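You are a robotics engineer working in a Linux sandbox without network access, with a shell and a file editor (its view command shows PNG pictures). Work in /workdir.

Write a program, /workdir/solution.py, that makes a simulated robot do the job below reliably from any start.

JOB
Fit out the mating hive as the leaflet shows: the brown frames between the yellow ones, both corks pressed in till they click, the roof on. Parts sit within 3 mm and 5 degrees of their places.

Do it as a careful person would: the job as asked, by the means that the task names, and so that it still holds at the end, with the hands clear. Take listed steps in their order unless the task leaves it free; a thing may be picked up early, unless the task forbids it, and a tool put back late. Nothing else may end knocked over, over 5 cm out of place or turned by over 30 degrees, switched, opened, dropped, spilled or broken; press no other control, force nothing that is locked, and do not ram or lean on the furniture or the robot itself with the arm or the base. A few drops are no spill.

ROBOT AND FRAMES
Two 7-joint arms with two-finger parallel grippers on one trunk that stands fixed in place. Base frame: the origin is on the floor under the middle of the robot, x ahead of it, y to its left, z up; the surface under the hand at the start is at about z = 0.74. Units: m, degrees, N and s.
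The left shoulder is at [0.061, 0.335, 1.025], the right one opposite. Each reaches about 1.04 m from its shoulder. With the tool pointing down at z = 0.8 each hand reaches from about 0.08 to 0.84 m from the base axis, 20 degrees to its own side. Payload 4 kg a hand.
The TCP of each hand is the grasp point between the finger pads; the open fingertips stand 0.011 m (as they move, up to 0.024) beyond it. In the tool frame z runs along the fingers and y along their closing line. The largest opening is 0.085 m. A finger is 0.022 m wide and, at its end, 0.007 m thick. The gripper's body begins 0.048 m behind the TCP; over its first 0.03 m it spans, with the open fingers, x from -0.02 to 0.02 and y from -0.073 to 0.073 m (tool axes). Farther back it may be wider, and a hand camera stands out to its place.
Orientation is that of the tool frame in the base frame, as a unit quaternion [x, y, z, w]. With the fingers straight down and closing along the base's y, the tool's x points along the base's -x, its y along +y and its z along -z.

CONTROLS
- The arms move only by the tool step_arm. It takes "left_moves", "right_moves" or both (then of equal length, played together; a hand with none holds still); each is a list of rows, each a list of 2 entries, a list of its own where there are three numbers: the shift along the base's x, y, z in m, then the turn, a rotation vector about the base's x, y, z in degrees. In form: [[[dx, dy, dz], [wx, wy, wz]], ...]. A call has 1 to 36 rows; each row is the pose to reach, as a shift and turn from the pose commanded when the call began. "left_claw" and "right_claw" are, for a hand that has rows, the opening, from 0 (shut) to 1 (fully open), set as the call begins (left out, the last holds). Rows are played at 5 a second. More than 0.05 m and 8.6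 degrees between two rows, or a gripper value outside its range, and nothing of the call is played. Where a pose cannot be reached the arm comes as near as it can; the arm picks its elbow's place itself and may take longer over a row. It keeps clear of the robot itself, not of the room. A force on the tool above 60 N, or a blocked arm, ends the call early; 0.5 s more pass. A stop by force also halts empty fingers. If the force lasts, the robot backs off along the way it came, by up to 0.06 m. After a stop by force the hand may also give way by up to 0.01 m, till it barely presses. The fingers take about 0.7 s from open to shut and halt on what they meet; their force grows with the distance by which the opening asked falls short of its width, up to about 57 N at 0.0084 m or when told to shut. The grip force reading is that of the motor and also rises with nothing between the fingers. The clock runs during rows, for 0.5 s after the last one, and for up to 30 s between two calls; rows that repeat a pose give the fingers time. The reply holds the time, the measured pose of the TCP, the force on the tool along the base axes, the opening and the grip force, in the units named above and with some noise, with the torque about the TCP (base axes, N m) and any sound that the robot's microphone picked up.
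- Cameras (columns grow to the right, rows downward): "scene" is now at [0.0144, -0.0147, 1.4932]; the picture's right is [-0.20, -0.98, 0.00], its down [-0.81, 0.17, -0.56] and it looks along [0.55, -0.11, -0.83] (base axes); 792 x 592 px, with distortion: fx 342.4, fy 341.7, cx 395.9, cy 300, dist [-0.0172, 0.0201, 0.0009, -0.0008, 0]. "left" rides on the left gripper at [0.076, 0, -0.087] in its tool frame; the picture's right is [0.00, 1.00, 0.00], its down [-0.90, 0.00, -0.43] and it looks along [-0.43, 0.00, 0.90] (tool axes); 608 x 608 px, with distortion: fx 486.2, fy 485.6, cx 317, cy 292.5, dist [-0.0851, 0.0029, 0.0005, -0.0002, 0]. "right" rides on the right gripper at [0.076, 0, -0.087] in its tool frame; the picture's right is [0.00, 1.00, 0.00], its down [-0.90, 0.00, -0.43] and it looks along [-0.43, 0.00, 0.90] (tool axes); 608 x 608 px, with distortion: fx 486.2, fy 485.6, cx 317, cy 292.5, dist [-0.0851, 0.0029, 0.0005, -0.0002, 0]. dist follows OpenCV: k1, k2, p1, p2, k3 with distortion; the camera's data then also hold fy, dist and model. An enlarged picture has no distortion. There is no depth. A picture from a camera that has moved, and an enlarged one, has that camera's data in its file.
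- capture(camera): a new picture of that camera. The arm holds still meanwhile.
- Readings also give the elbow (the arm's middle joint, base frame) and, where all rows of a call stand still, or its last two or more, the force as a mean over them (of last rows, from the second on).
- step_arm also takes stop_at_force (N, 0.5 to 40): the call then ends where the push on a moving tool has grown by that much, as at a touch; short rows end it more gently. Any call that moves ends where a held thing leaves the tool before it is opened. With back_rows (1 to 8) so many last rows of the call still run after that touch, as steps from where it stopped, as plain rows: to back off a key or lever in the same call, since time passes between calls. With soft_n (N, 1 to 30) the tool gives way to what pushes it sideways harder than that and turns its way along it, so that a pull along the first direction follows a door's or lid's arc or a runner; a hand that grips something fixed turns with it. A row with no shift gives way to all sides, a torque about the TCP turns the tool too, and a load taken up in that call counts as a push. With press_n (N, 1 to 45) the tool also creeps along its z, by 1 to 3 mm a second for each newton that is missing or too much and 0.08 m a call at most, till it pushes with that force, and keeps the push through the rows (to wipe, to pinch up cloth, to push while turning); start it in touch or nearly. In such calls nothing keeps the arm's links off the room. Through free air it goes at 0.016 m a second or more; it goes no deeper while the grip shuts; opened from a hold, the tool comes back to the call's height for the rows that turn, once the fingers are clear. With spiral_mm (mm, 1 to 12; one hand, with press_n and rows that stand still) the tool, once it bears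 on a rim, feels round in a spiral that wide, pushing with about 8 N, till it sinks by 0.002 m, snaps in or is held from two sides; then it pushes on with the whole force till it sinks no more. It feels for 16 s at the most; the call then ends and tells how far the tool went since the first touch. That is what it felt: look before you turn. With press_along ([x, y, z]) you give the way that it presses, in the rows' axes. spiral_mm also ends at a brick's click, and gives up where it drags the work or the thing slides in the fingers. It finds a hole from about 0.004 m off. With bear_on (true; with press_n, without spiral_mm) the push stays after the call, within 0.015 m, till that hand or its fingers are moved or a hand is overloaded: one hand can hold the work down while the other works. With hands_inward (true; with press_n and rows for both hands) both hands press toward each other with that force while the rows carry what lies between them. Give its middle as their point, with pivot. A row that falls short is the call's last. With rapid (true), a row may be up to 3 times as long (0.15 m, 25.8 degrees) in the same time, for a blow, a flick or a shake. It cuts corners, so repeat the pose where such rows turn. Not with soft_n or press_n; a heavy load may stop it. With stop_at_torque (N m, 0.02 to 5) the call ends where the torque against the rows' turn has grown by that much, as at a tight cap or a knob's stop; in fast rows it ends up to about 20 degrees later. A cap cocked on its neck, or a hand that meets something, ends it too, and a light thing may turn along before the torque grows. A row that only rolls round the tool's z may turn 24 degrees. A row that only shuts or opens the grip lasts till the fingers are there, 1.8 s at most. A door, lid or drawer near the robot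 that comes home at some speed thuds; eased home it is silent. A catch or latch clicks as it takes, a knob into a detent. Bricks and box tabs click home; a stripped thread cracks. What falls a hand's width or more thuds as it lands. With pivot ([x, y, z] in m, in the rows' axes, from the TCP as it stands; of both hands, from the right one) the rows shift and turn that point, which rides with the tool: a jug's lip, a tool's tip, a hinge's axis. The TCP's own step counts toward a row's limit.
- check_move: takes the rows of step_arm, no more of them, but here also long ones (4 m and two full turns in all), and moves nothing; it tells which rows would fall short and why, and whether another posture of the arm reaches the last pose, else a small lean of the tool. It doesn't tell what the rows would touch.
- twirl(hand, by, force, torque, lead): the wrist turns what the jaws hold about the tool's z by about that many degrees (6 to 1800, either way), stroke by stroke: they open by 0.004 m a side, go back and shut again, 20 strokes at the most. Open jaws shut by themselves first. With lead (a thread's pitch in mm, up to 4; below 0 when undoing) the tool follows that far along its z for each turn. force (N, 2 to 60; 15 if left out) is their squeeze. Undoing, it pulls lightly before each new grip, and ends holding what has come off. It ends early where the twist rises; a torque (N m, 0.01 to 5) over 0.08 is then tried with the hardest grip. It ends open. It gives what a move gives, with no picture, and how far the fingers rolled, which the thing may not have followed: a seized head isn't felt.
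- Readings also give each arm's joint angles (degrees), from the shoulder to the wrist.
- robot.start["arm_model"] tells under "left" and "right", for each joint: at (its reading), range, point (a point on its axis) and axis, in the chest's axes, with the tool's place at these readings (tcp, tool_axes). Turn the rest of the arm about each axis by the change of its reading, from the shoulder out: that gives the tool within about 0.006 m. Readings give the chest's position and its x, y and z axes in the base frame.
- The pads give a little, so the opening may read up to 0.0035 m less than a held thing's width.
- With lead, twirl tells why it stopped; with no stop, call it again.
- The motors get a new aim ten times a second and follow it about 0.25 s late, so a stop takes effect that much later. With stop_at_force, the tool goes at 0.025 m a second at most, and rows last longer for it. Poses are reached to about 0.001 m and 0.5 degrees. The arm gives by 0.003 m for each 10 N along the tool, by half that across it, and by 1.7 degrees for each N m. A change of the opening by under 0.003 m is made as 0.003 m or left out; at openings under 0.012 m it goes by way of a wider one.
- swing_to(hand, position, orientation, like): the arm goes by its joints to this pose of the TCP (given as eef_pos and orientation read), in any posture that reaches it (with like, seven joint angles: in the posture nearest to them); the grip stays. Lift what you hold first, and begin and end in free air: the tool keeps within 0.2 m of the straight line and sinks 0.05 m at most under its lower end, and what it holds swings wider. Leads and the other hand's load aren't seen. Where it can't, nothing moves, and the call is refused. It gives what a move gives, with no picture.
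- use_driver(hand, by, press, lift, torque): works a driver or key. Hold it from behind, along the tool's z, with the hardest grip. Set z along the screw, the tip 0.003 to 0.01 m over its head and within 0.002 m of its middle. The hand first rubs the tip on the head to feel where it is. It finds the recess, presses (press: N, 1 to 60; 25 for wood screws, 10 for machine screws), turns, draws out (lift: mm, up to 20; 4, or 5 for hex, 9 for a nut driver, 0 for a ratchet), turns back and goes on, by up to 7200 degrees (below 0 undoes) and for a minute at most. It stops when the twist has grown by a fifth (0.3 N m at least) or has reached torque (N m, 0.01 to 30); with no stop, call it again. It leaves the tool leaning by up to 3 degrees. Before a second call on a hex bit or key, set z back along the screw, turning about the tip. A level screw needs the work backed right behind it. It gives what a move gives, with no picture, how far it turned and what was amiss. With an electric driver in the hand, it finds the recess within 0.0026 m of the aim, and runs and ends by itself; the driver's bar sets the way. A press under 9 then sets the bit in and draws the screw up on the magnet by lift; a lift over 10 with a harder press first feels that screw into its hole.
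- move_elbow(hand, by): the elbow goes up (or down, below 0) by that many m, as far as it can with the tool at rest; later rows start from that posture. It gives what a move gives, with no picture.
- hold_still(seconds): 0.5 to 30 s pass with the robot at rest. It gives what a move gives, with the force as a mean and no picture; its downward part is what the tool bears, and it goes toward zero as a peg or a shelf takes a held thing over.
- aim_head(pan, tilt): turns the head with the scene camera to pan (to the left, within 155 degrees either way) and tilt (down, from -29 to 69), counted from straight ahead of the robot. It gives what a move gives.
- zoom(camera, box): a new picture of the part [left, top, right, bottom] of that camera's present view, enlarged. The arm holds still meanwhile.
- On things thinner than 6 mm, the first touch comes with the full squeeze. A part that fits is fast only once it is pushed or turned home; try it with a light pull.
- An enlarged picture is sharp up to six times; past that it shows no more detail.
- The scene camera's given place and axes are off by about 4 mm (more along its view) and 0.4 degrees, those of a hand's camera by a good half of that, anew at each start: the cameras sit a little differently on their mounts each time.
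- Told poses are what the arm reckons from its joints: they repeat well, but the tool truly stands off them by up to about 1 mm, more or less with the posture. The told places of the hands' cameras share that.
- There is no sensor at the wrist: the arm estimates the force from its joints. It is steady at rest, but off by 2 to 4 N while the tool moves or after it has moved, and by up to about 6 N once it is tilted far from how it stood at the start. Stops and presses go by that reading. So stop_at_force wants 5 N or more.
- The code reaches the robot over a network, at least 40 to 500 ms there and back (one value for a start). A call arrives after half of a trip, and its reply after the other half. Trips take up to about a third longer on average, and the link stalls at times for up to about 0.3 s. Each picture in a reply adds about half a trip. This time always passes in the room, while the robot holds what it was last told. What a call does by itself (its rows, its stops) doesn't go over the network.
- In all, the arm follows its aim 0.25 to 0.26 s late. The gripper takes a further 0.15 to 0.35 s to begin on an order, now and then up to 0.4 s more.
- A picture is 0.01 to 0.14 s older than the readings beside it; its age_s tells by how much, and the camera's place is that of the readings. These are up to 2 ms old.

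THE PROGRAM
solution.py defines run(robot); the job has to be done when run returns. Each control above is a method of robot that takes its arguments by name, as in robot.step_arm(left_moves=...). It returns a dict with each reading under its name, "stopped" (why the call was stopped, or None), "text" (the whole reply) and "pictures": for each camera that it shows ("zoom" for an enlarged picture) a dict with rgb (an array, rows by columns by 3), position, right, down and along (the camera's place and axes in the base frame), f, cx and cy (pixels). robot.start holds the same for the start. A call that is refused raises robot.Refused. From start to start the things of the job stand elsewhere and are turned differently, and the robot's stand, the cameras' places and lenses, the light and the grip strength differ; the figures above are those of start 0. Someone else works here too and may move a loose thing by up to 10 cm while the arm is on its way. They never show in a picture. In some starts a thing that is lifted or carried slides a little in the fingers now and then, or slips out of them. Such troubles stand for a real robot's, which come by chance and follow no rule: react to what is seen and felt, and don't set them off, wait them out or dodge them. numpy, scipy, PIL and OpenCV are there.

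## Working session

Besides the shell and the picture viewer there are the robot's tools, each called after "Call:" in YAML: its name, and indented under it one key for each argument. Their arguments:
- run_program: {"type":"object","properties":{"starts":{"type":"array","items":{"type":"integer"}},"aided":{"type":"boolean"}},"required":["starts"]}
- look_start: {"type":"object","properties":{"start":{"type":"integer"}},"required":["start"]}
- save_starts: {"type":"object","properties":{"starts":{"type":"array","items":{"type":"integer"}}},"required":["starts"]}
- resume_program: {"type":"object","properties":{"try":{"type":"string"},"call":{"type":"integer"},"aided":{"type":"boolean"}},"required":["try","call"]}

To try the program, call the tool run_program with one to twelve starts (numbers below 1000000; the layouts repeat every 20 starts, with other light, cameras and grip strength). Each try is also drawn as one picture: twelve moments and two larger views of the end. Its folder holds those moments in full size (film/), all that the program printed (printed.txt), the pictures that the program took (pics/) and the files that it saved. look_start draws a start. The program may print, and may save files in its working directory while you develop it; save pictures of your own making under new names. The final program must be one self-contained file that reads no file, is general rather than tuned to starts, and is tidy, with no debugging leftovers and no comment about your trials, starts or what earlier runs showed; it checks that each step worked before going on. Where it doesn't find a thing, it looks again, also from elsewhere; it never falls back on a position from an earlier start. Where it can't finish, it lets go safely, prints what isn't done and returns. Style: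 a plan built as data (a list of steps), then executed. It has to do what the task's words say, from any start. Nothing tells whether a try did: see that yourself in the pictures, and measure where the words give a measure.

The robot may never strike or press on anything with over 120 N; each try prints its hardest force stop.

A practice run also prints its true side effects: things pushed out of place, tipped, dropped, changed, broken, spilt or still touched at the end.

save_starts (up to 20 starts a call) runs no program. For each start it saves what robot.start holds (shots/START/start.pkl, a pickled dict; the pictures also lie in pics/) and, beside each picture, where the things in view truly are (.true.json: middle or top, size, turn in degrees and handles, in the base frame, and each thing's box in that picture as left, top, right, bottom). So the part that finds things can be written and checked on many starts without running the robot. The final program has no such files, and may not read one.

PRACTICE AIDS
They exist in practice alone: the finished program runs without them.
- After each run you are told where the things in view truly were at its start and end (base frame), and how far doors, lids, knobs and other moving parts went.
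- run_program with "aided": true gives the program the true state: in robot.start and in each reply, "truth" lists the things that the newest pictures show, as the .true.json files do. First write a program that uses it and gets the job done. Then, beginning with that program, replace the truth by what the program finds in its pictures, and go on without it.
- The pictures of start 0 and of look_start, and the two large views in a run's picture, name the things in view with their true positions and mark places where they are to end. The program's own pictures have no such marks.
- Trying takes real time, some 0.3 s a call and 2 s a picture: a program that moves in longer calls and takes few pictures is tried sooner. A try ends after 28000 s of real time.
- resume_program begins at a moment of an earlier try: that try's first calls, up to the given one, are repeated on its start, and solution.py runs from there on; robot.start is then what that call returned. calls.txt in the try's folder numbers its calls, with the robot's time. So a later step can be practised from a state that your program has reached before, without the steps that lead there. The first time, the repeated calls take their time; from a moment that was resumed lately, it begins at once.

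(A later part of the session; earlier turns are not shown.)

```bash
cd /workdir; cat src/10_geometry.py src/20_models.py
```

```text
"""Fit out the mating hive as its leaflet shows.

Every thing is a small model of convex solids.  Things are found by matching these models to the
cameras' pictures, grasps are chosen by reach and clearance, and the plan at the end of this file is
carried out step by step, each step being checked by eye before the next one begins.
"""
import itertools
from dataclasses import dataclass, field
from functools import cached_property, lru_cache

import cv2
import numpy as np
from scipy.spatial import ConvexHull
from scipy.spatial.transform import Rotation

MM = 0.001
TABLE = 0.74
UP = np.array([0.0, 0.0, 1.0])


# ---------------------------------------------------------------------------------------------
# Poses (4 x 4 matrices; lengths in m, angles in degrees)
# ---------------------------------------------------------------------------------------------

def pose(position=(0, 0, 0), rotation=None):
    T = np.eye(4)
    T[:3, 3] = position
    if rotation is not None:
        T[:3, :3] = rotation
    return T


def shift(x=0.0, y=0.0, z=0.0):
    return pose((x, y, z))


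def turn(axis, degrees):
    return pose(rotation=Rotation.from_euler(axis, degrees, degrees=True).as_matrix())


def inverse(T):
    return pose(-T[:3, :3].T @ T[:3, 3], T[:3, :3].T)


def apply(T, points):
    return np.asarray(points) @ T[:3, :3].T + T[:3, 3]


def twist(T):
    """Shift and rotation vector (radians) of a pose, as six numbers."""
    return np.r_[T[:3, 3], Rotation.from_matrix(T[:3, :3]).as_rotvec()]


def untwist(six):
    return pose(six[:3], Rotation.from_rotvec(six[3:]).as_matrix())


def apart(A, B):
    """Distance and angle between two poses."""
    six = twist(inverse(A) @ B)
    return np.linalg.norm(six[:3]), np.degrees(np.linalg.norm(six[3:]))


def heading(vector):
    return np.degrees(np.arctan2(vector[1], vector[0]))


def wrap(degrees):
    return (degrees + 180.0) % 360.0 - 180.0


def unit(v):
    v = np.asarray(v, float)
    return v / np.maximum(np.linalg.norm(v, axis=-1, keepdims=True), 1e-12)


# ---------------------------------------------------------------------------------------------
# Solids and shapes
# ---------------------------------------------------------------------------------------------

class Solid:
    """A convex piece of one paint, given by its corners in mm; its edges may be rounded."""

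    def __init__(self, corners, paint, rounded=0.0):
        self.corners = np.array(corners, float) * MM
        self.paint = paint
        self.rounded = rounded * MM
        equations = ConvexHull(self.corners).equations
        self.planes = equations[np.sort(np.unique(equations.round(6) + 0.0, axis=0, return_index=True)[1])]
        on = np.abs(self.corners @ self.planes[:, :3].T + self.planes[:, 3]) < 1e-7
        self.edges = []
        for a, b in itertools.combinations(range(len(self.planes)), 2):
            ends = self.corners[on[:, a] & on[:, b]]
            if len(ends) == 2:
                self.edges.append([ends[0], ends[1], self.planes[a, :3], self.planes[b, :3]])

    def moved(self, T):
        return Solid(apply(T, self.corners) / MM, self.paint, self.rounded / MM)


def box(x, y, z, paint, rounded=0.0):
    return Solid(list(itertools.product(x, y, z)), paint, rounded)


def prism(axis, span, outline, paint, rounded=0.0):
    """An outline in the two other axes, drawn out along one axis."""
    return Solid([np.insert(np.array(p, float), "xyz".index(axis), s) for p in outline for s in span], paint, rounded)


def barrel(rings, paint, at=(0, 0), rounded=0.0, sides=24):
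    """An upright round piece through rings of (radius, height)."""
    angles = np.arange(sides) * 2 * np.pi / sides
    return Solid([(at[0] + r * np.cos(a), at[1] + r * np.sin(a), z) for r, z in rings for a in angles], paint, rounded)


class Shape:
    """The solids of one thing, in its own frame."""

    def __init__(self, solids):
        self.solids = solids
        self.edges = np.array([edge for s in solids for edge in s.edges])
        self.rounded = np.array([s.rounded for s in solids for _ in s.edges])
        self.corners = np.vstack([s.corners for s in solids])
        self.low, self.high = self.corners.min(0), self.corners.max(0)
        self.middle = (self.low + self.high) / 2
        self.radius = np.linalg.norm(self.corners - self.middle, axis=1).max()

    @cached_property
    def skeleton(self):
        """Points along all edges, no more than 8 mm apart."""
        points = np.vstack([np.linspace(a, b, int(np.linalg.norm(b - a) / (8 * MM)) + 2) for a, b, _, _ in self.edges])
        return points[np.unique((points / (2 * MM)).round(), axis=0, return_index=True)[1]]

    def distance(self, points):
        """A lower bound of each point's distance from the shape; below zero inside it."""
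        return np.min([(points @ s.planes[:, :3].T + s.planes[:, 3]).max(1) for s in self.solids], axis=0)


# ---------------------------------------------------------------------------------------------
# The things (sizes in mm; origin at the middle of the underside, z up as the thing is fitted)
# ---------------------------------------------------------------------------------------------

# Each paint's tint when dull and when vivid, and how far a picture may stray from that.
PAINT_TABLE = {
    "any": ((0.0, 0.0), (0.1, 0.1), 99.0),
    "wood": ((0.15, -0.1), (0.55, -0.8), 0.2),
    "blue": ((-0.05, 0.05), (-0.4, 0.3), 0.16),
    "green": ((-0.25, -0.3), (-0.7, -1.0), 0.22),
    "moss": ((-0.08, -0.1), (-0.35, -0.35), 0.14),
    "red": ((0.8, 0.0), (1.5, -0.2), 0.25),
    "yellow": ((0.15, -0.8), (0.2, -1.6), 0.18),
    "brown": ((0.2, -0.05), (0.7, -0.4), 0.2),
    "metal": ((0.0, 0.0), (0.1, 0.1), 99.0),
    "paper": ((0.0, 0.0), (0.15, -0.15), 0.14),
}
PAINTS = list(PAINT_TABLE)
PAINT_TINTS = np.array([row[:2] for row in PAINT_TABLE.values()])
PAINT_SPREAD = np.array([row[2] for row in PAINT_TABLE.values()])

BOTH = (-1, 1)
HIVE_NOTCHES = (-84, -48, -12, 24)
HOLDER_NOTCHES = (-90, -40, 10, 60)


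def castellation(notches, first, last):
    """The teeth between the notches in which frames hang, along both long sides."""
    starts, ends = [first] + [x + 11 for x in notches], [x - 11 for x in notches] + [last]
    return [prism("y", (k * 60, k * 66), [(a, 112), (b, 112), (b, 120), (b - 2 * (b != last), 124),
                                          (a + 2 * (a != first), 124), (a, 120)], "wood")
            for k in BOTH for a, b in zip(starts, ends)]


def hive_shape():
    """The entrance is in the wall toward -y, the feeder's end is toward +x."""
    solids = [box((-114.5, 114.5), (-72, 72), (0, 12), "wood", 0.3), box((-80, 20), (-104, -72), (0, 12), "wood", 1.0),
              box((-49, -11), (-72.2, -72), (12, 21.7), "brown")]
    for k in BOTH:
        post = [(-30 + k * x, z) for x, z in ((25.8, 12), (33, 12), (33, 47.6), (27.8, 47.6), (25.8, 43.5))]
        solids += [box((k * 102.6, k * 114.5), (-72, 72), (12, 124), "blue", 0.5),
                   box((-102.6, 102.6), (k * 66, k * 72), (12, 124), "blue", 0.5),
                   box((-102.6, 102.6), (k * 60, k * 66), (12, 112), "wood"),
                   box((-30 + k * 20, -30 + k * 33), (-79.8, -77.7), (12, 43.5), "metal", 0.3),
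                   prism("y", (-77.7, -72), post, "metal")]
        solids += [box((47 + j * 2.7, 47 + j * 7.7), (k * 55, k * 60), (12, 112), "wood") for j in BOTH]
    return Shape(solids + castellation(HIVE_NOTCHES, -102.6, 102.6))


def holder_shape():
    solids = [box((-120, 120), (-72, 72), (0, 12), "wood", 1.0)]
    for k in BOTH:
        solids += [box((-120, 80), (k * 66, k * 72), (112, 124), "wood", 0.5),
                   box((-120, 80), (k * 60, k * 72), (96, 112), "wood", 0.5),
                   box((-120, -106), (k * 60, k * 72), (12, 96), "wood", 0.5),
                   box((66, 80), (k * 60, k * 72), (12, 96), "wood", 0.5),
                   box((103 + k * 3, 103 + k * 12), (-44, 44), (12, 40), "wood", 0.7)]
    return Shape(solids + castellation(HOLDER_NOTCHES, -120, 80))


def frame_shape(paint, comb):
    return Shape([box((-10, 10), (-65, 65), (92, 102), "wood", 0.7), box((-6, 6), (-20, 20), (102, 102.2), paint),
                  box((-9, 9), (-53, 53), (0, 6), "wood", 0.5), box((-comb, comb), (-47, 47), (6, 92), paint)]
                 + [box((-9, 9), (k * 47, k * 53), (6, 92), "wood", 0.5) for k in BOTH])


def grid_shape():
    return Shape([box((-4, 4), (-53, 53), (98, 110), "wood", 0.7), box((-2, 2), (-50.5, 50.5), (0, 6), "metal", 0.3)]
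                 + [box((-2, 2), (k * 50.5, k * 59), (0, 98), "metal", 0.3) for k in BOTH])


def gate_shape():
    """The back, which slides on the hive's wall, is at y = 0."""
    return Shape([box((-25, 25), (-4, 0), (8, 62), "red"), box((-7, 7), (-22, -4), (44, 61.8), "red", 1.5)]
                 + [box((k * a, k * b), (-4, 0), (0, 8), "red") for k in BOTH for a, b in ((4, 8), (16, 25))])


def feeder_shape():
    solids = [box((-19.4, 19.4), (-55.5, 55.5), (0, 3), "green")]
    for k in BOTH:
        solids += [prism("z", (0, 100), [(k * 19.4, -58), (k * 19.4, 58), (k * 22, 55), (k * 22, -55)], "green", 0.5),
                   box((-19.4, 19.4), (k * 55.5, k * 58), (0, 100), "green", 0.5),
                   box((-19.4, 19.4), (k * 28.2, k * 32.1), (3, 100), "green", 0.3)]
    return Shape(solids)


def float_shape():
    return Shape([box((-17, 17), (-26, 26), (0, 11), "wood", 1.0), barrel([(3, 11), (3, 87)], "wood", sides=16),
                  barrel([(7, 87), (7, 102)], "red", rounded=1.0, sides=16)])


def board_shape():
    return Shape([box((-114.5, 114.5), (-72, 72), (0, 8), "wood"), box((-40, 40), (-7, 7), (8, 24), "wood", 1.5)]
                 + [barrel([(12.6, 8), (12.6, 8.1)], "any", at=(k * 79, 0)) for k in BOTH])


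def cork_shape():
    return Shape([barrel([(16.5, 8), (16.5, 22)], "brown", rounded=1.0),
                  barrel([(9.7, 0), (12.4, 3.4), (12.4, 8)], "wood")])


def roof_shape():
    solids = [box((-132.5, 132.5), (-8, 8), (62, 83), "moss", 1.5)]
    for k in BOTH:
        solids += [box((k * 116.5, k * 124.5), (-82, 82), (0, 28), "blue", 0.5),
                   box((-116.5, 116.5), (k * 74, k * 82), (0, 28), "blue", 0.5),
                   prism("x", (k * 116.5, k * 124.5), [(-82, 28), (82, 28), (0, 62)], "blue"),
                   prism("x", (-132.5, 132.5), [(0, 68.4), (0, 63), (k * 91.5, 27), (k * 92, 32.3)], "moss", 0.3)]
    return Shape(solids)


def rest_shape():
    return Shape([box((-35, 35), (-25, 25), (0, 8), "wood", 1.0)]
                 + [box((-35, 35), (k * 2.8, k * 14), (8, 26), "wood", 0.7) for k in BOTH])


def leaflet_shape():
    return Shape([prism("x", (-210, 210), [(-96, 2), (-93, 0), (41, 263), (38, 265)], "paper")])


def wax_shape():
    return Shape([barrel([(49.5, 0), (49.5, 30), (42, 40)], "yellow")])


def fingertip(gap):
    """How far the fingertips stand beyond the TCP at an opening."""
    return np.sqrt((57.5 * MM) ** 2 - (gap / 2 - 5.5 * MM) ** 2) - 33.5 * MM


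@lru_cache(maxsize=None)
def gripper_shapes(gap_mm):
    """The fingers and the rest of a hand, in the tool's frame."""
    tip, half = fingertip(gap_mm * MM) / MM, gap_mm / 2
    fingers = []
    body = [box((-19, 19), (-40, 40), (-105, -60), "any"), box((-19, 19), (-22, 22), (-62, -47), "any"),
            barrel([(39, -100), (39, -150), (47, -330)], "any", sides=10), box((-58, -30), (-20, 20), (-120, -80), "any"),
            box((30, 100), (-15, 15), (-125, -86), "any"), box((30, 84), (-46, 46), (-172, -138), "any")]
    for k in BOTH:
        pad = [(half, tip), (half + 7, tip), (half + 9, tip - 10), (half + 11, tip - 38), (half, tip - 38)]
        links = [(half, tip - 38), (half + 12, tip - 38), (half + 33, tip - 46), (62 + gap_mm / 6, -72 - gap_mm / 6),
                 (56 + gap_mm / 6, -82 - gap_mm / 6), (10, -88), (5, -78)]
        fingers += [prism("x", (-11, 11), [(k * y, z) for y, z in pad], "any"),
                    prism("x", (-14, 14), [(k * y, z) for y, z in links], "any")]
    return Shape(fingers), Shape(body)


@dataclass(frozen=True)
class Hold:
    """A way to pinch a thing: where, across what (mm), and from which side the fingers come.

    The fingertips reach `bite` beyond the point and open by `play` before and after.  The hand may
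    swing about the closing line by each of `tilts`, and about the upright by each of `spins`.
    """
    point: tuple
    across: tuple
    width: float
    bite: float
    play: float
    tilts: tuple = (0, 10, -10, 20, -20, 30, -30)
    spins: tuple = (0,)
    toward: tuple = (0, 0, -1)
    cost: float = 0.0


@dataclass(eq=False)
class Kind:
    """What is known about a sort of thing: shape, turn (degrees) after which it looks the same, holds."""
    shape: Shape
    symmetry: int
    holds: tuple = ()
    lies: tuple = (np.eye(4),)


def lying(shape, rotation):
    """The pose of a shape that is turned so and rests on the plane z = 0, its middle over the origin."""
    middle = apply(rotation, shape.middle)
    return shift(-middle[0], -middle[1], -apply(rotation, shape.corners)[:, 2].min()) @ rotation


ANY_SPIN = tuple(range(0, 180, 15))
FRAME_HOLDS = (Hold((0, 0, 97), (1, 0, 0), 20, 6, 10),)

HIVE = Kind(hive_shape(), 360)
HOLDER = Kind(holder_shape(), 360)
BROWN_FRAME = Kind(frame_shape("brown", 8.5), 180, FRAME_HOLDS, ())
YELLOW_FRAME = Kind(frame_shape("yellow", 1.4), 180, FRAME_HOLDS, ())
GRID = Kind(grid_shape(), 180, (Hold((0, 0, 104), (1, 0, 0), 8, 10, 10, (0, 10, -10, 20, -20, 30, -30, 40, -40)),), ())
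GATE = Kind(gate_shape(), 360,
            (Hold((0, -15, 53), (1, 0, 0), 14, 6, 14, (4, -4, 10, -10, 20, -20, 30, -30)),
             Hold((0, -2, 44), (1, 0, 0), 50, 7, 14, (0, 12, -12, 24, -24), toward=(0, -0.92, -0.39))),
            (lying(gate_shape(), turn("x", 67.2)),))
FEEDER = Kind(feeder_shape(), 180, (Hold((0, 30.1, 92), (0, 1, 0), 4, 8, 10, (0, 8, -8, 15, -15)),))
FLOAT = Kind(float_shape(), 180, (Hold((0, 0, 94.5), (1, 0, 0), 14, 8, 12, spins=ANY_SPIN),))
BOARD = Kind(board_shape(), 180, (Hold((0, 0, 18), (0, 1, 0), 14, 4, 16),))
CORK = Kind(cork_shape(), 0, (Hold((0, 0, 16), (1, 0, 0), 33, 3.5, 12, (0, 10, -10), ANY_SPIN),))
ROOF = Kind(roof_shape(), 180, (Hold((0, 0, 76), (0, 1, 0), 16, 5, 14),))
REST = Kind(rest_shape(), 180)
LEAFLET = Kind(leaflet_shape(), 360)
WAX = Kind(wax_shape(), 0)
```

```bash
cd /workdir; cat src/30_vision.py src/35_search.py; cat dev/lib.py
```

```text
# ---------------------------------------------------------------------------------------------
# Pictures and the edges that a model should show in them
# ---------------------------------------------------------------------------------------------

class View:
    """One picture with the place of its camera."""

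    def __init__(self, camera, picture, mount):
        self.camera = camera
        self.mount = mount
        axes = np.column_stack([picture[k] for k in ("right", "down", "along")])
        self.told = pose(picture["position"], Rotation.from_matrix(axes).as_matrix())
        self.nudge = np.eye(4)
        self.focal = np.array([picture["f"], picture.get("fy", picture["f"])], float)
        self.centre = np.array([picture["cx"], picture["cy"]], float)
        self.dist = np.array(picture.get("dist", np.zeros(5)), float)
        self.rgb = cv2.GaussianBlur(np.asarray(picture["rgb"], np.float32), (0, 0), 0.7)
        self.size = np.array(self.rgb.shape[1::-1])
        self.blockers = []

    @property
    def pose(self):
        return self.told @ self.mount.error @ self.nudge

    def pixels(self, local):
        """Pixels of points that are given in the camera's frame."""
        depth = np.maximum(local[..., 2], 1e-3)
        x, y = np.clip(local[..., 0] / depth, -1.6, 1.6), np.clip(local[..., 1] / depth, -1.6, 1.6)
        k1, k2, p1, p2, k3 = self.dist
        r2 = x * x + y * y
        radial = 1 + r2 * (k1 + r2 * (k2 + r2 * k3))
        u = x * radial + 2 * p1 * x * y + p2 * (r2 + 2 * x * x)
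        v = y * radial + p1 * (r2 + 2 * y * y) + 2 * p2 * x * y
        return np.stack([u, v], -1) * self.focal + self.centre

    def project(self, points):
        return self.pixels(apply(inverse(self.pose), points))

    def inside(self, pixels, margin=0):
        return np.all((pixels >= margin) & (pixels <= self.size - 1 - margin), axis=-1)

    def colours(self, pixels):
        return cv2.remap(self.rgb, pixels.astype(np.float32), None, cv2.INTER_LINEAR, borderMode=cv2.BORDER_REPLICATE)

    def tint(self, rgb):
        return tint(rgb) - self.mount.cast


@dataclass
class Mount:
    """What has been learnt about one camera: how it truly sits, and its colour cast."""
    error: np.ndarray = field(default_factory=lambda: np.eye(4))
    cast: np.ndarray = field(default_factory=lambda: np.zeros(2))


def tint(rgb):
    """Colour without brightness: the logarithms of red and of blue over green."""
    log = np.log(rgb + 6.0)
    return np.stack([log[..., 0] - log[..., 1], log[..., 2] - log[..., 1]], -1)


def likeness(tints, paint):
    """How well tints suit a paint (given by its number), from 0 to 1."""
    dull, vivid = PAINT_TINTS[paint, 0], PAINT_TINTS[paint, 1]
    span = vivid - dull
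    share = np.clip(((tints - dull) * span).sum(-1) / (span * span).sum(-1), 0, 1)
    miss = tints - dull - share[..., None] * span
    return np.exp(-0.5 * (miss * miss).sum(-1) / PAINT_SPREAD[paint] ** 2)


def cast_rays(camera, rays, bodies):
    """First hits of rays (camera frame, z = 1) on (shape, pose) pairs: depth, body, paint, normal."""
    depth = np.full(len(rays), np.inf)
    body, paint, normal = np.full(len(rays), -1), np.zeros(len(rays), int), np.zeros((len(rays), 3))
    if len(rays) == 0:
        return depth, body, paint, normal
    low, high = rays[:, :2].min(0), rays[:, :2].max(0)
    for number, (shape, T) in enumerate(bodies):
        local = inverse(camera) @ T
        middle = apply(local, shape.middle)
        if middle[2] > 1.5 * shape.radius:
            half = 2.0 * shape.radius / (middle[2] - shape.radius)
            if np.any(middle[:2] / middle[2] + half < low) or np.any(middle[:2] / middle[2] - half > high):
                continue
        for solid in shape.solids:
            corners = apply(local, solid.corners)
            if corners[:, 2].max() < 0.005:
                continue
            pick = np.arange(len(rays))
            if corners[:, 2].min() > 0.005:
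                flat = corners[:, :2] / corners[:, 2:]
                (u0, v0), (u1, v1) = flat.min(0), flat.max(0)
                pick = np.flatnonzero((rays[:, 0] >= u0) & (rays[:, 0] <= u1) & (rays[:, 1] >= v0) & (rays[:, 1] <= v1))
            if len(pick) == 0:
                continue
            normals = solid.planes[:, :3] @ local[:3, :3].T
            slope = rays[pick] @ normals.T
            slope[np.abs(slope) < 1e-12] = 1e-12
            at = (normals @ local[:3, 3] - solid.planes[:, 3]) / slope
            enter = np.where(slope < 0, at, -np.inf)
            first = enter.max(1)
            hit = (first < np.where(slope > 0, at, np.inf).min(1)) & (first > 0.005) & (first < depth[pick])
            where = pick[hit]
            depth[where], body[where], paint[where] = first[hit], number, PAINTS.index(solid.paint)
            normal[where] = normals[enter[hit].argmax(1)]
    return depth, body, paint, normal


@dataclass
class Outline:
    """Points on the edges of a shape that a camera sees, with the paints on either side."""
    points: np.ndarray
    tangents: np.ndarray
    paints: np.ndarray
    weights: np.ndarray
    edge: np.ndarray


def outline(shape, T, camera, others, spacing, gap, keep=None):
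    """Visible edge points; spacing and the gap at which both sides are probed are angles (radians)."""
    eye = apply(inverse(T), camera[:3, 3])
    start, end, first, second = shape.edges.transpose(1, 0, 2)
    toward = eye - (start + end) / 2
    facing = np.stack([(toward * first).sum(1), (toward * second).sum(1)]) > 0
    sharp = (first * second).sum(1) < 0.9
    seen_length = np.linalg.norm(np.cross(end - start, unit(toward)), axis=1) / np.linalg.norm(toward, axis=1)
    count = np.minimum(np.floor(seen_length / spacing + 0.6), 120).astype(int)
    count *= (facing[0] != facing[1]) | (facing[0] & sharp)
    edge = np.repeat(np.arange(len(count)), count)
    share = (np.arange(len(edge)) - np.repeat(np.cumsum(count) - count, count) + 0.5) / count[edge]
    points = start[edge] + share[:, None] * (end - start)[edge]
    tangents = unit(end - start)[edge]
    to_camera = inverse(camera) @ T
    local = apply(to_camera, points)
    ok = local[:, 2] > 0.02
    if keep is not None:
        ok &= keep(local)
    edge, points, tangents, local = edge[ok], points[ok], tangents[ok], local[ok]

    across = unit(np.cross(tangents, points - eye))
    reach = np.linalg.norm(local, axis=1)
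    probe = across @ to_camera[:3, :3].T * (gap * reach)[:, None]
    rays = np.stack([local - probe, local + probe, local])
    rays /= rays[..., 2:]
    depth, body, paint, normal = (a.reshape(3, len(edge), *a.shape[1:])
                                  for a in cast_rays(camera, rays.reshape(-1, 3), [(shape, T)] + list(others)))
    open_to_view = depth[2] > local[:, 2] - 0.4 * MM
    depth, body, paint, normal = np.minimum(depth[:2], 9.0), body[:2], paint[:2], normal[:2]
    adjoins = (body >= 0) & (np.abs(((rays[:2] * depth[..., None] - local) * normal).sum(2)) < 0.3 * MM)
    visible = open_to_view & np.any(adjoins & (body == 0), axis=0) & np.all(adjoins | (depth > local[:, 2]), axis=0)
    step = ~np.all(adjoins, axis=0)
    fold = (normal[0] * normal[1]).sum(1) < 0.9
    painted = paint[0] != paint[1]
    ok = visible & (step | fold | painted)
    weights = np.where(painted, 1.0, 0.6)

    bisector = first[edge] + second[edge]
    outward = across * np.sign((across * bisector).sum(1))[:, None]
    outward = np.where(np.all(facing[:, edge], axis=0)[:, None], unit(bisector), outward)
    inset = outward - bisector / (1 + (first * second).sum(1)[edge, None])
    points = points + inset * (shape.rounded * sharp)[edge, None]
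    return Outline(points[ok], tangents[ok], paint.T[ok], weights[ok], edge[ok])


class Match:
    """The outline of one thing in one view, and the picture's edges that may belong to it."""
    CHOICES = 4

    def __init__(self, thing, view, others, reach):
        self.thing, self.view = thing, view
        camera, focal = view.pose, view.focal[0]
        line = outline(thing.shape, thing.pose, camera, list(others) + view.blockers, 7 / focal, 1.5 / focal,
                       keep=lambda local: view.inside(view.pixels(local), 4))
        self.line = line
        self.count = len(line.points)
        if self.count == 0:
            return
        local = apply(inverse(camera) @ thing.pose, line.points)
        self.scale = focal / local[:, 2]
        self.start = view.pixels(local)
        along = unit(view.project(apply(thing.pose, line.points + line.tangents * 0.2 * MM)) - self.start)
        self.normal = np.stack([along[:, 1], -along[:, 0]], 1)
        width = int(np.clip(reach * np.median(self.scale), 4, 40)) + 3
        steps = np.arange(-width, width + 1.0)
        profile = self.start[:, None] + steps[:, None] * self.normal[:, None]
        strips = [view.colours(profile + k * along[:, None]) for k in (-3, -1.5, 0, 1.5, 3)]
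        colour = np.mean(strips, axis=0)
        light = colour[:, 1:-1].mean(2) + 15
        slope = np.linalg.norm(colour[:, 2:] - colour[:, :-2], axis=2)
        crosswise = np.linalg.norm(strips[3] + strips[4] - strips[0] - strips[1], axis=2)[:, 1:-1] / 4.5
        left, mid, right = slope[:, 1:-3], slope[:, 2:-2], slope[:, 3:-1]
        strength = np.maximum(mid - crosswise[:, 2:-2], 0) / light[:, 2:-2]
        quality = strength ** 2 / (strength ** 2 + 0.09 ** 2) * (1 + 0.25 * np.minimum(strength, 1)) / 1.25
        tints = view.tint(colour)
        for side, seen in ((0, tints[:, :-6]), (1, tints[:, 6:])):
            quality = quality * (0.25 + 0.75 * likeness(seen, line.paints[:, side, None]))
        quality[(mid < left) | (mid <= right)] = 0
        peak = steps[3:-3] + 0.5 * (right - left) / np.maximum(2 * mid - left - right, 1e-6)
        best = np.argsort(-quality, axis=1)[:, :self.CHOICES]
        self.quality = np.take_along_axis(quality, best, 1)
        self.offsets = np.where(self.quality > 0, np.take_along_axis(peak, best, 1), 0.0)

    def misses(self):
        """From each point as it now projects to each of its candidate edges, in pixels."""
        now = self.view.project(apply(self.thing.pose, self.line.points))
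        return self.offsets - ((now - self.start) * self.normal).sum(1)[:, None]

    def pull(self, tolerance):
        """Each point's likeliest miss (pixels) and its weight, for a tolerance in m."""
        misses = self.misses()
        spread = np.hypot(tolerance * self.scale, 0.7)
        belief = self.quality * np.exp(-0.5 * (misses / spread[:, None]) ** 2)
        best = belief.argmax(1)[:, None]
        weight = np.take_along_axis(belief, best, 1)[:, 0] * self.line.weights
        return np.take_along_axis(misses, best, 1)[:, 0], weight, spread

    def slopes(self):
        """Change of the points' pixels along their normals with a twist of the thing and of the camera."""
        to_camera = inverse(self.view.pose) @ self.thing.pose
        local = apply(to_camera, self.line.points)
        here = self.view.pixels(local)
        grad = np.stack([((self.view.pixels(local + 1e-5 * e) - here) * self.normal).sum(1) for e in np.eye(3)], 1) / 1e-5
        own = grad @ to_camera[:3, :3]
        return np.hstack([own, np.cross(self.line.points, own)]), -np.hstack([grad, np.cross(local, grad)])


class Unknown:
    """A pose to be estimated: an attribute of some object, with what is believed about it beforehand.

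    The spreads (three in mm, three in degrees) hold in the given frame, which rides with the pose.
    """

    def __init__(self, owner, attribute, spread, frame=None, expected=None):
        self.owner, self.attribute = owner, attribute
        self.expected = self.value.copy() if expected is None else expected
        frame = np.eye(4) if frame is None else frame
        back = inverse(frame)
        carry = np.zeros((6, 6))
        carry[:3, :3] = carry[3:, 3:] = back[:3, :3]
        carry[:3, 3:] = np.cross(back[:3, 3], back[:3, :3].T).T
        self.root = carry / np.r_[np.array(spread[:3]) * MM, np.radians(spread[3:])][:, None]
        self.covariance = None

    @property
    def value(self):
        return getattr(self.owner, self.attribute)

    def move(self, six):
        setattr(self.owner, self.attribute, self.value @ untwist(six))


def adjust(matches, unknowns, tolerance, rounds=4):
    """Move the unknown poses so that the outlines fall on the edges found (robust least squares)."""
    column = {(id(u.owner), u.attribute): 6 * i for i, u in enumerate(unknowns)}
    size = 6 * len(unknowns)
    for _ in range(rounds):
        normal, right = np.zeros((size, size)), np.zeros(size)
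        for i, u in enumerate(unknowns):
            block = slice(6 * i, 6 * i + 6)
            normal[block, block] = u.root.T @ u.root
            right[block] = -normal[block, block] @ twist(inverse(u.expected) @ u.value)
        for match in matches:
            miss, weight, spread = match.pull(tolerance)
            of_thing, of_camera = match.slopes()
            rows = np.zeros((match.count, size))
            for key, slope in (((id(match.thing), "pose"), of_thing), ((id(match.view), "nudge"), of_camera),
                               ((id(match.view.mount), "error"), of_camera)):
                if key in column:
                    rows[:, column[key]:column[key] + 6] = slope
            weight = weight / (4 * spread ** 2)
            normal += rows.T @ (rows * weight[:, None])
            right += rows.T @ (miss * weight)
        covariance = np.linalg.inv(normal)
        change = covariance @ right
        for i, u in enumerate(unknowns):
            u.move(change[6 * i:6 * i + 6])
            u.covariance = covariance[6 * i:6 * i + 6, 6 * i:6 * i + 6]


def fit(things, views, unknowns, others=(), tolerances=(2.0, 1.0, 0.5, 0.3)):
    """Fit things to views with ever smaller tolerances (mm).  Gives the last matches."""
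    for tolerance in tolerances:
        matches = [Match(thing, view, [(o.shape, o.pose) for o in list(things) + list(others) if o is not thing],
                         3 * tolerance * MM) for thing in things for view in views]
        matches = [m for m in matches if m.count]
        adjust(matches, unknowns, tolerance * MM)
    return matches


def agreement(matches, tolerance=0.5):
    """The share of the expected outline that the pictures bear out, and how many points it has."""
    total = sum(m.line.weights.sum() for m in matches)
    found = sum(m.pull(tolerance * MM)[1].sum() for m in matches)
    return found / max(total, 1e-9), sum(m.count for m in matches)


# ---------------------------------------------------------------------------------------------
# Searching the table for a shape
# ---------------------------------------------------------------------------------------------

DIRECTIONS = 8


@lru_cache(maxsize=64)
def stencil(shape, lie):
    """A shape as seen from above when it lies so: edge points with their directions, and painted spots."""
    T = np.reshape(lie, (4, 4))
    height = 10.0
    camera = shift(z=height) @ turn("x", 180)
    line = outline(shape, T, camera, [], shape.radius / 25 / height, 0.7 * MM / height)
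    edges = np.c_[apply(T, line.points), heading((line.tangents @ T[:3, :3].T).T) + 90]
    ticks = np.linspace(-1.3, 1.3, 90) * shape.radius / height
    rays = np.array([(u, v, 1.0) for u in ticks for v in ticks])
    depth, body, paint, _ = cast_rays(camera, rays, [(shape, T)])
    spots = np.c_[apply(camera, rays * np.minimum(depth, height)[:, None]), paint][body == 0]
    for table in (edges, spots):
        table[:, 2] = (table[:, 2] / (4 * MM)).round() * 4 * MM
    levels, counts = np.unique(edges[:, 2], return_counts=True)
    levels = levels[np.argsort(-counts)[:6]]
    edges, spots = edges[np.isin(edges[:, 2], levels)], spots[np.isin(spots[:, 2], levels)]
    edges = edges[np.linspace(0, len(edges) - 1, min(len(edges), 70)).astype(int)]
    paints = [p for p in np.unique(spots[:, 3]) if PAINT_SPREAD[int(p)] < 1]
    spots = [spots[spots[:, 3] == p] for p in paints]
    return edges, [s[np.linspace(0, len(s) - 1, 11).astype(int)] for s in spots]


class Chart:
    """Views laid out on level planes over a patch of the table: edge directions and tints, cell by cell."""

    def __init__(self, views, low, high, cell):
        self.views, self.cell = views, cell
        self.xs, self.ys = (np.arange(a, b, cell) for a, b in zip(low, high))
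        self.layers = {}

    def layer(self, z):
        key = round(z / MM)
        if key not in self.layers:
            grid = np.stack(np.broadcast_arrays(self.xs[:, None], self.ys[None], z), -1)
            shape = grid.shape[:2]
            tensor, tints = np.zeros(shape + (3,), np.float32), np.full(shape + (2,), 9, np.float32)
            best = np.zeros(shape)
            for view in self.views:
                pixels = view.project(grid)
                room = np.minimum(pixels, view.size - 1 - pixels).min(2) - 3
                use = room > best
                if not use.any():
                    continue
                best[use] = room[use]
                span = self.cell * view.focal[0] / np.linalg.norm(grid[use].mean(0) - view.pose[:3, 3])
                soft = cv2.GaussianBlur(view.rgb, (0, 0), max(0.3, 0.35 * span))
                rgb = cv2.remap(soft, pixels.astype(np.float32), None, cv2.INTER_LINEAR, borderMode=cv2.BORDER_REPLICATE)
                log = np.log(rgb + 12)
                dx, dy = (cv2.Sobel(log, cv2.CV_32F, a, b, scale=0.125) for a, b in ((0, 1), (1, 0)))
                tensor[use] = np.stack([(dx * dx).sum(2), (dx * dy).sum(2), (dy * dy).sum(2)], -1)[use]
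                tints[use] = view.tint(rgb)[use]
            xx, xy, yy = np.moveaxis(tensor, 2, 0)
            total = xx + yy + 0.07 ** 2
            edges = []
            for angle in np.arange(DIRECTIONS) * 2 * np.pi / DIRECTIONS:
                along = np.maximum((np.cos(angle) * (xx - yy) + 2 * np.sin(angle) * xy) / total, 0).astype(np.float32)
                edges.append(0.5 * (along + cv2.dilate(along, np.ones((3, 3), np.uint8))))
            self.layers[key] = edges, tints, {}
        return self.layers[key]

    def paint(self, z, paint):
        _, tints, paints = self.layer(z)
        if paint not in paints:
            paints[paint] = likeness(tints, paint).astype(np.float32)
        return paints[paint]

    def search(self, shape, lie, yaws, count):
        """The poses, best first, at which the shape would explain the chart; it lies as `lie`, moved and turned."""
        edges, spots = stencil(shape, tuple(lie.ravel().round(4)))
        rim = int(np.abs(np.linalg.norm(edges[:, :2], axis=1)).max() / self.cell) + 2
        rows, columns = len(self.xs) - 2 * rim, len(self.ys) - 2 * rim
        if min(rows, columns) < 1:
            return []
        best, best_yaw = np.zeros((rows, columns), np.float32), np.zeros((rows, columns))
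        for yaw in yaws:
            def cells(points):
                return np.clip((points[:, :2] @ turn("z", yaw)[:2, :2].T / self.cell).round().astype(int), -rim, rim) + rim

            score = np.zeros_like(best)
            for (i, j), (_, _, z, angle) in zip(cells(edges), edges):
                direction = int(round((angle + yaw) / 180 * DIRECTIONS)) % DIRECTIONS
                score += self.layer(z)[0][direction][i:i + rows, j:j + columns]
            score /= len(edges)
            for patch in spots:
                fits = sum(self.paint(z, int(paint))[i:i + rows, j:j + columns]
                           for (i, j), (_, _, z, paint) in zip(cells(patch), patch))
                score *= 0.3 + 0.7 / len(patch) * fits
            better = score > best
            best[better], best_yaw[better] = score[better], yaw
        found = []
        clear = max(2, int(min(0.5 * shape.radius, 12 * MM) / self.cell))
        for _ in range(count):
            i, j = np.unravel_index(best.argmax(), best.shape)
            if best[i, j] < 0.15:
                break
            found.append(shift(self.xs[i + rim], self.ys[j + rim]) @ turn("z", best_yaw[i, j]) @ lie)
            best[max(0, i - clear):i + clear + 1, max(0, j - clear):j + clear + 1] = 0
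        return found


def paint_agreement(thing, views, others):
    """How well the seen faces of a thing have their paints, for the paint that does worst."""
    scores = {}
    for view in views:
        corners = apply(inverse(view.pose) @ thing.pose, thing.shape.corners)
        flat = np.clip(corners[:, :2] / np.maximum(corners[:, 2:], 0.02), -1.2, 1.2)
        us, vs = (np.linspace(a, b, 40) for a, b in zip(flat.min(0), flat.max(0)))
        rays = np.stack(np.broadcast_arrays(us[:, None], vs[None], 1.0), -1).reshape(-1, 3)
        bodies = [(t.shape, t.pose) for t in [thing] + list(others)] + view.blockers
        _, body, paint, _ = cast_rays(view.pose, rays, bodies)
        pixels = view.pixels(rays)
        tints = view.tint(view.colours(pixels[None])[0])
        seen = (body == 0) & view.inside(pixels)
        for number in np.unique(paint[seen]):
            scores.setdefault(number, []).extend(likeness(tints[seen & (paint == number)], number))
    return min([np.mean(s) for s in scores.values() if len(s) >= 12], default=0.0)
import json, glob, pickle, time, sys, os
for f in sorted(glob.glob('/workdir/src/*.py')): exec(compile(open(f).read(),f,'exec'))
np.set_printoptions(suppress=True,linewidth=160)
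exec('def load'+open('/workdir/dev/dims.py').read().split('def load')[1])
KINDS={'mating hive':HIVE,'frame holder':HOLDER,'foundation frame':YELLOW_FRAME,'comb frame':BROWN_FRAME,'queen grid':GRID,'syrup feeder':FEEDER,'feeder float':FLOAT,'entrance gate':GATE,'crown board':BOARD,'hive roof':ROOF,'feed hole cork':CORK,'gate rest':REST,'leaflet':LEAFLET,'beeswax cake':WAX}
def true_pose(t):
    k=KINDS[t['name']]; mid=k.shape.middle.copy()
    if t['name']=='leaflet': mid[1]=0
    return shift(*t['centre'])@turn('z',t['yaw'])@turn('x',t['tilt'] if t['name']=='entrance gate' else 0)@shift(*-mid)
def truth(s):
    T={}
    for c in ['scene','left','right']:
        for t in json.load(open(f'/workdir/shots/{s}/pics/000_{c}.true.json'))['things']:
            if t['name'] in KINDS: T[(t['name'],tuple(t['centre']))]=t
    out=[]
    for t in T.values():
        o=T_(KINDS[t['name']].shape,true_pose(t)); o.name=t['name']; out.append(o)
    return out
def start_views(s):
    d=pickle.load(open(f'/workdir/shots/{s}/start.pkl','rb'))
    V={c:View(c,p,Mount()) for c,p in d['pictures'].items()}
    bl=[(sh,pose(d[h+'_eef_pos'],Rotation.from_quat(d[h+'_orientation']).as_matrix())) for h in ('left','right') for sh in gripper_shapes(85)]
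    for c,v in V.items(): v.blockers=bl; v.name=f'{s}{c}'
    return V,d
```

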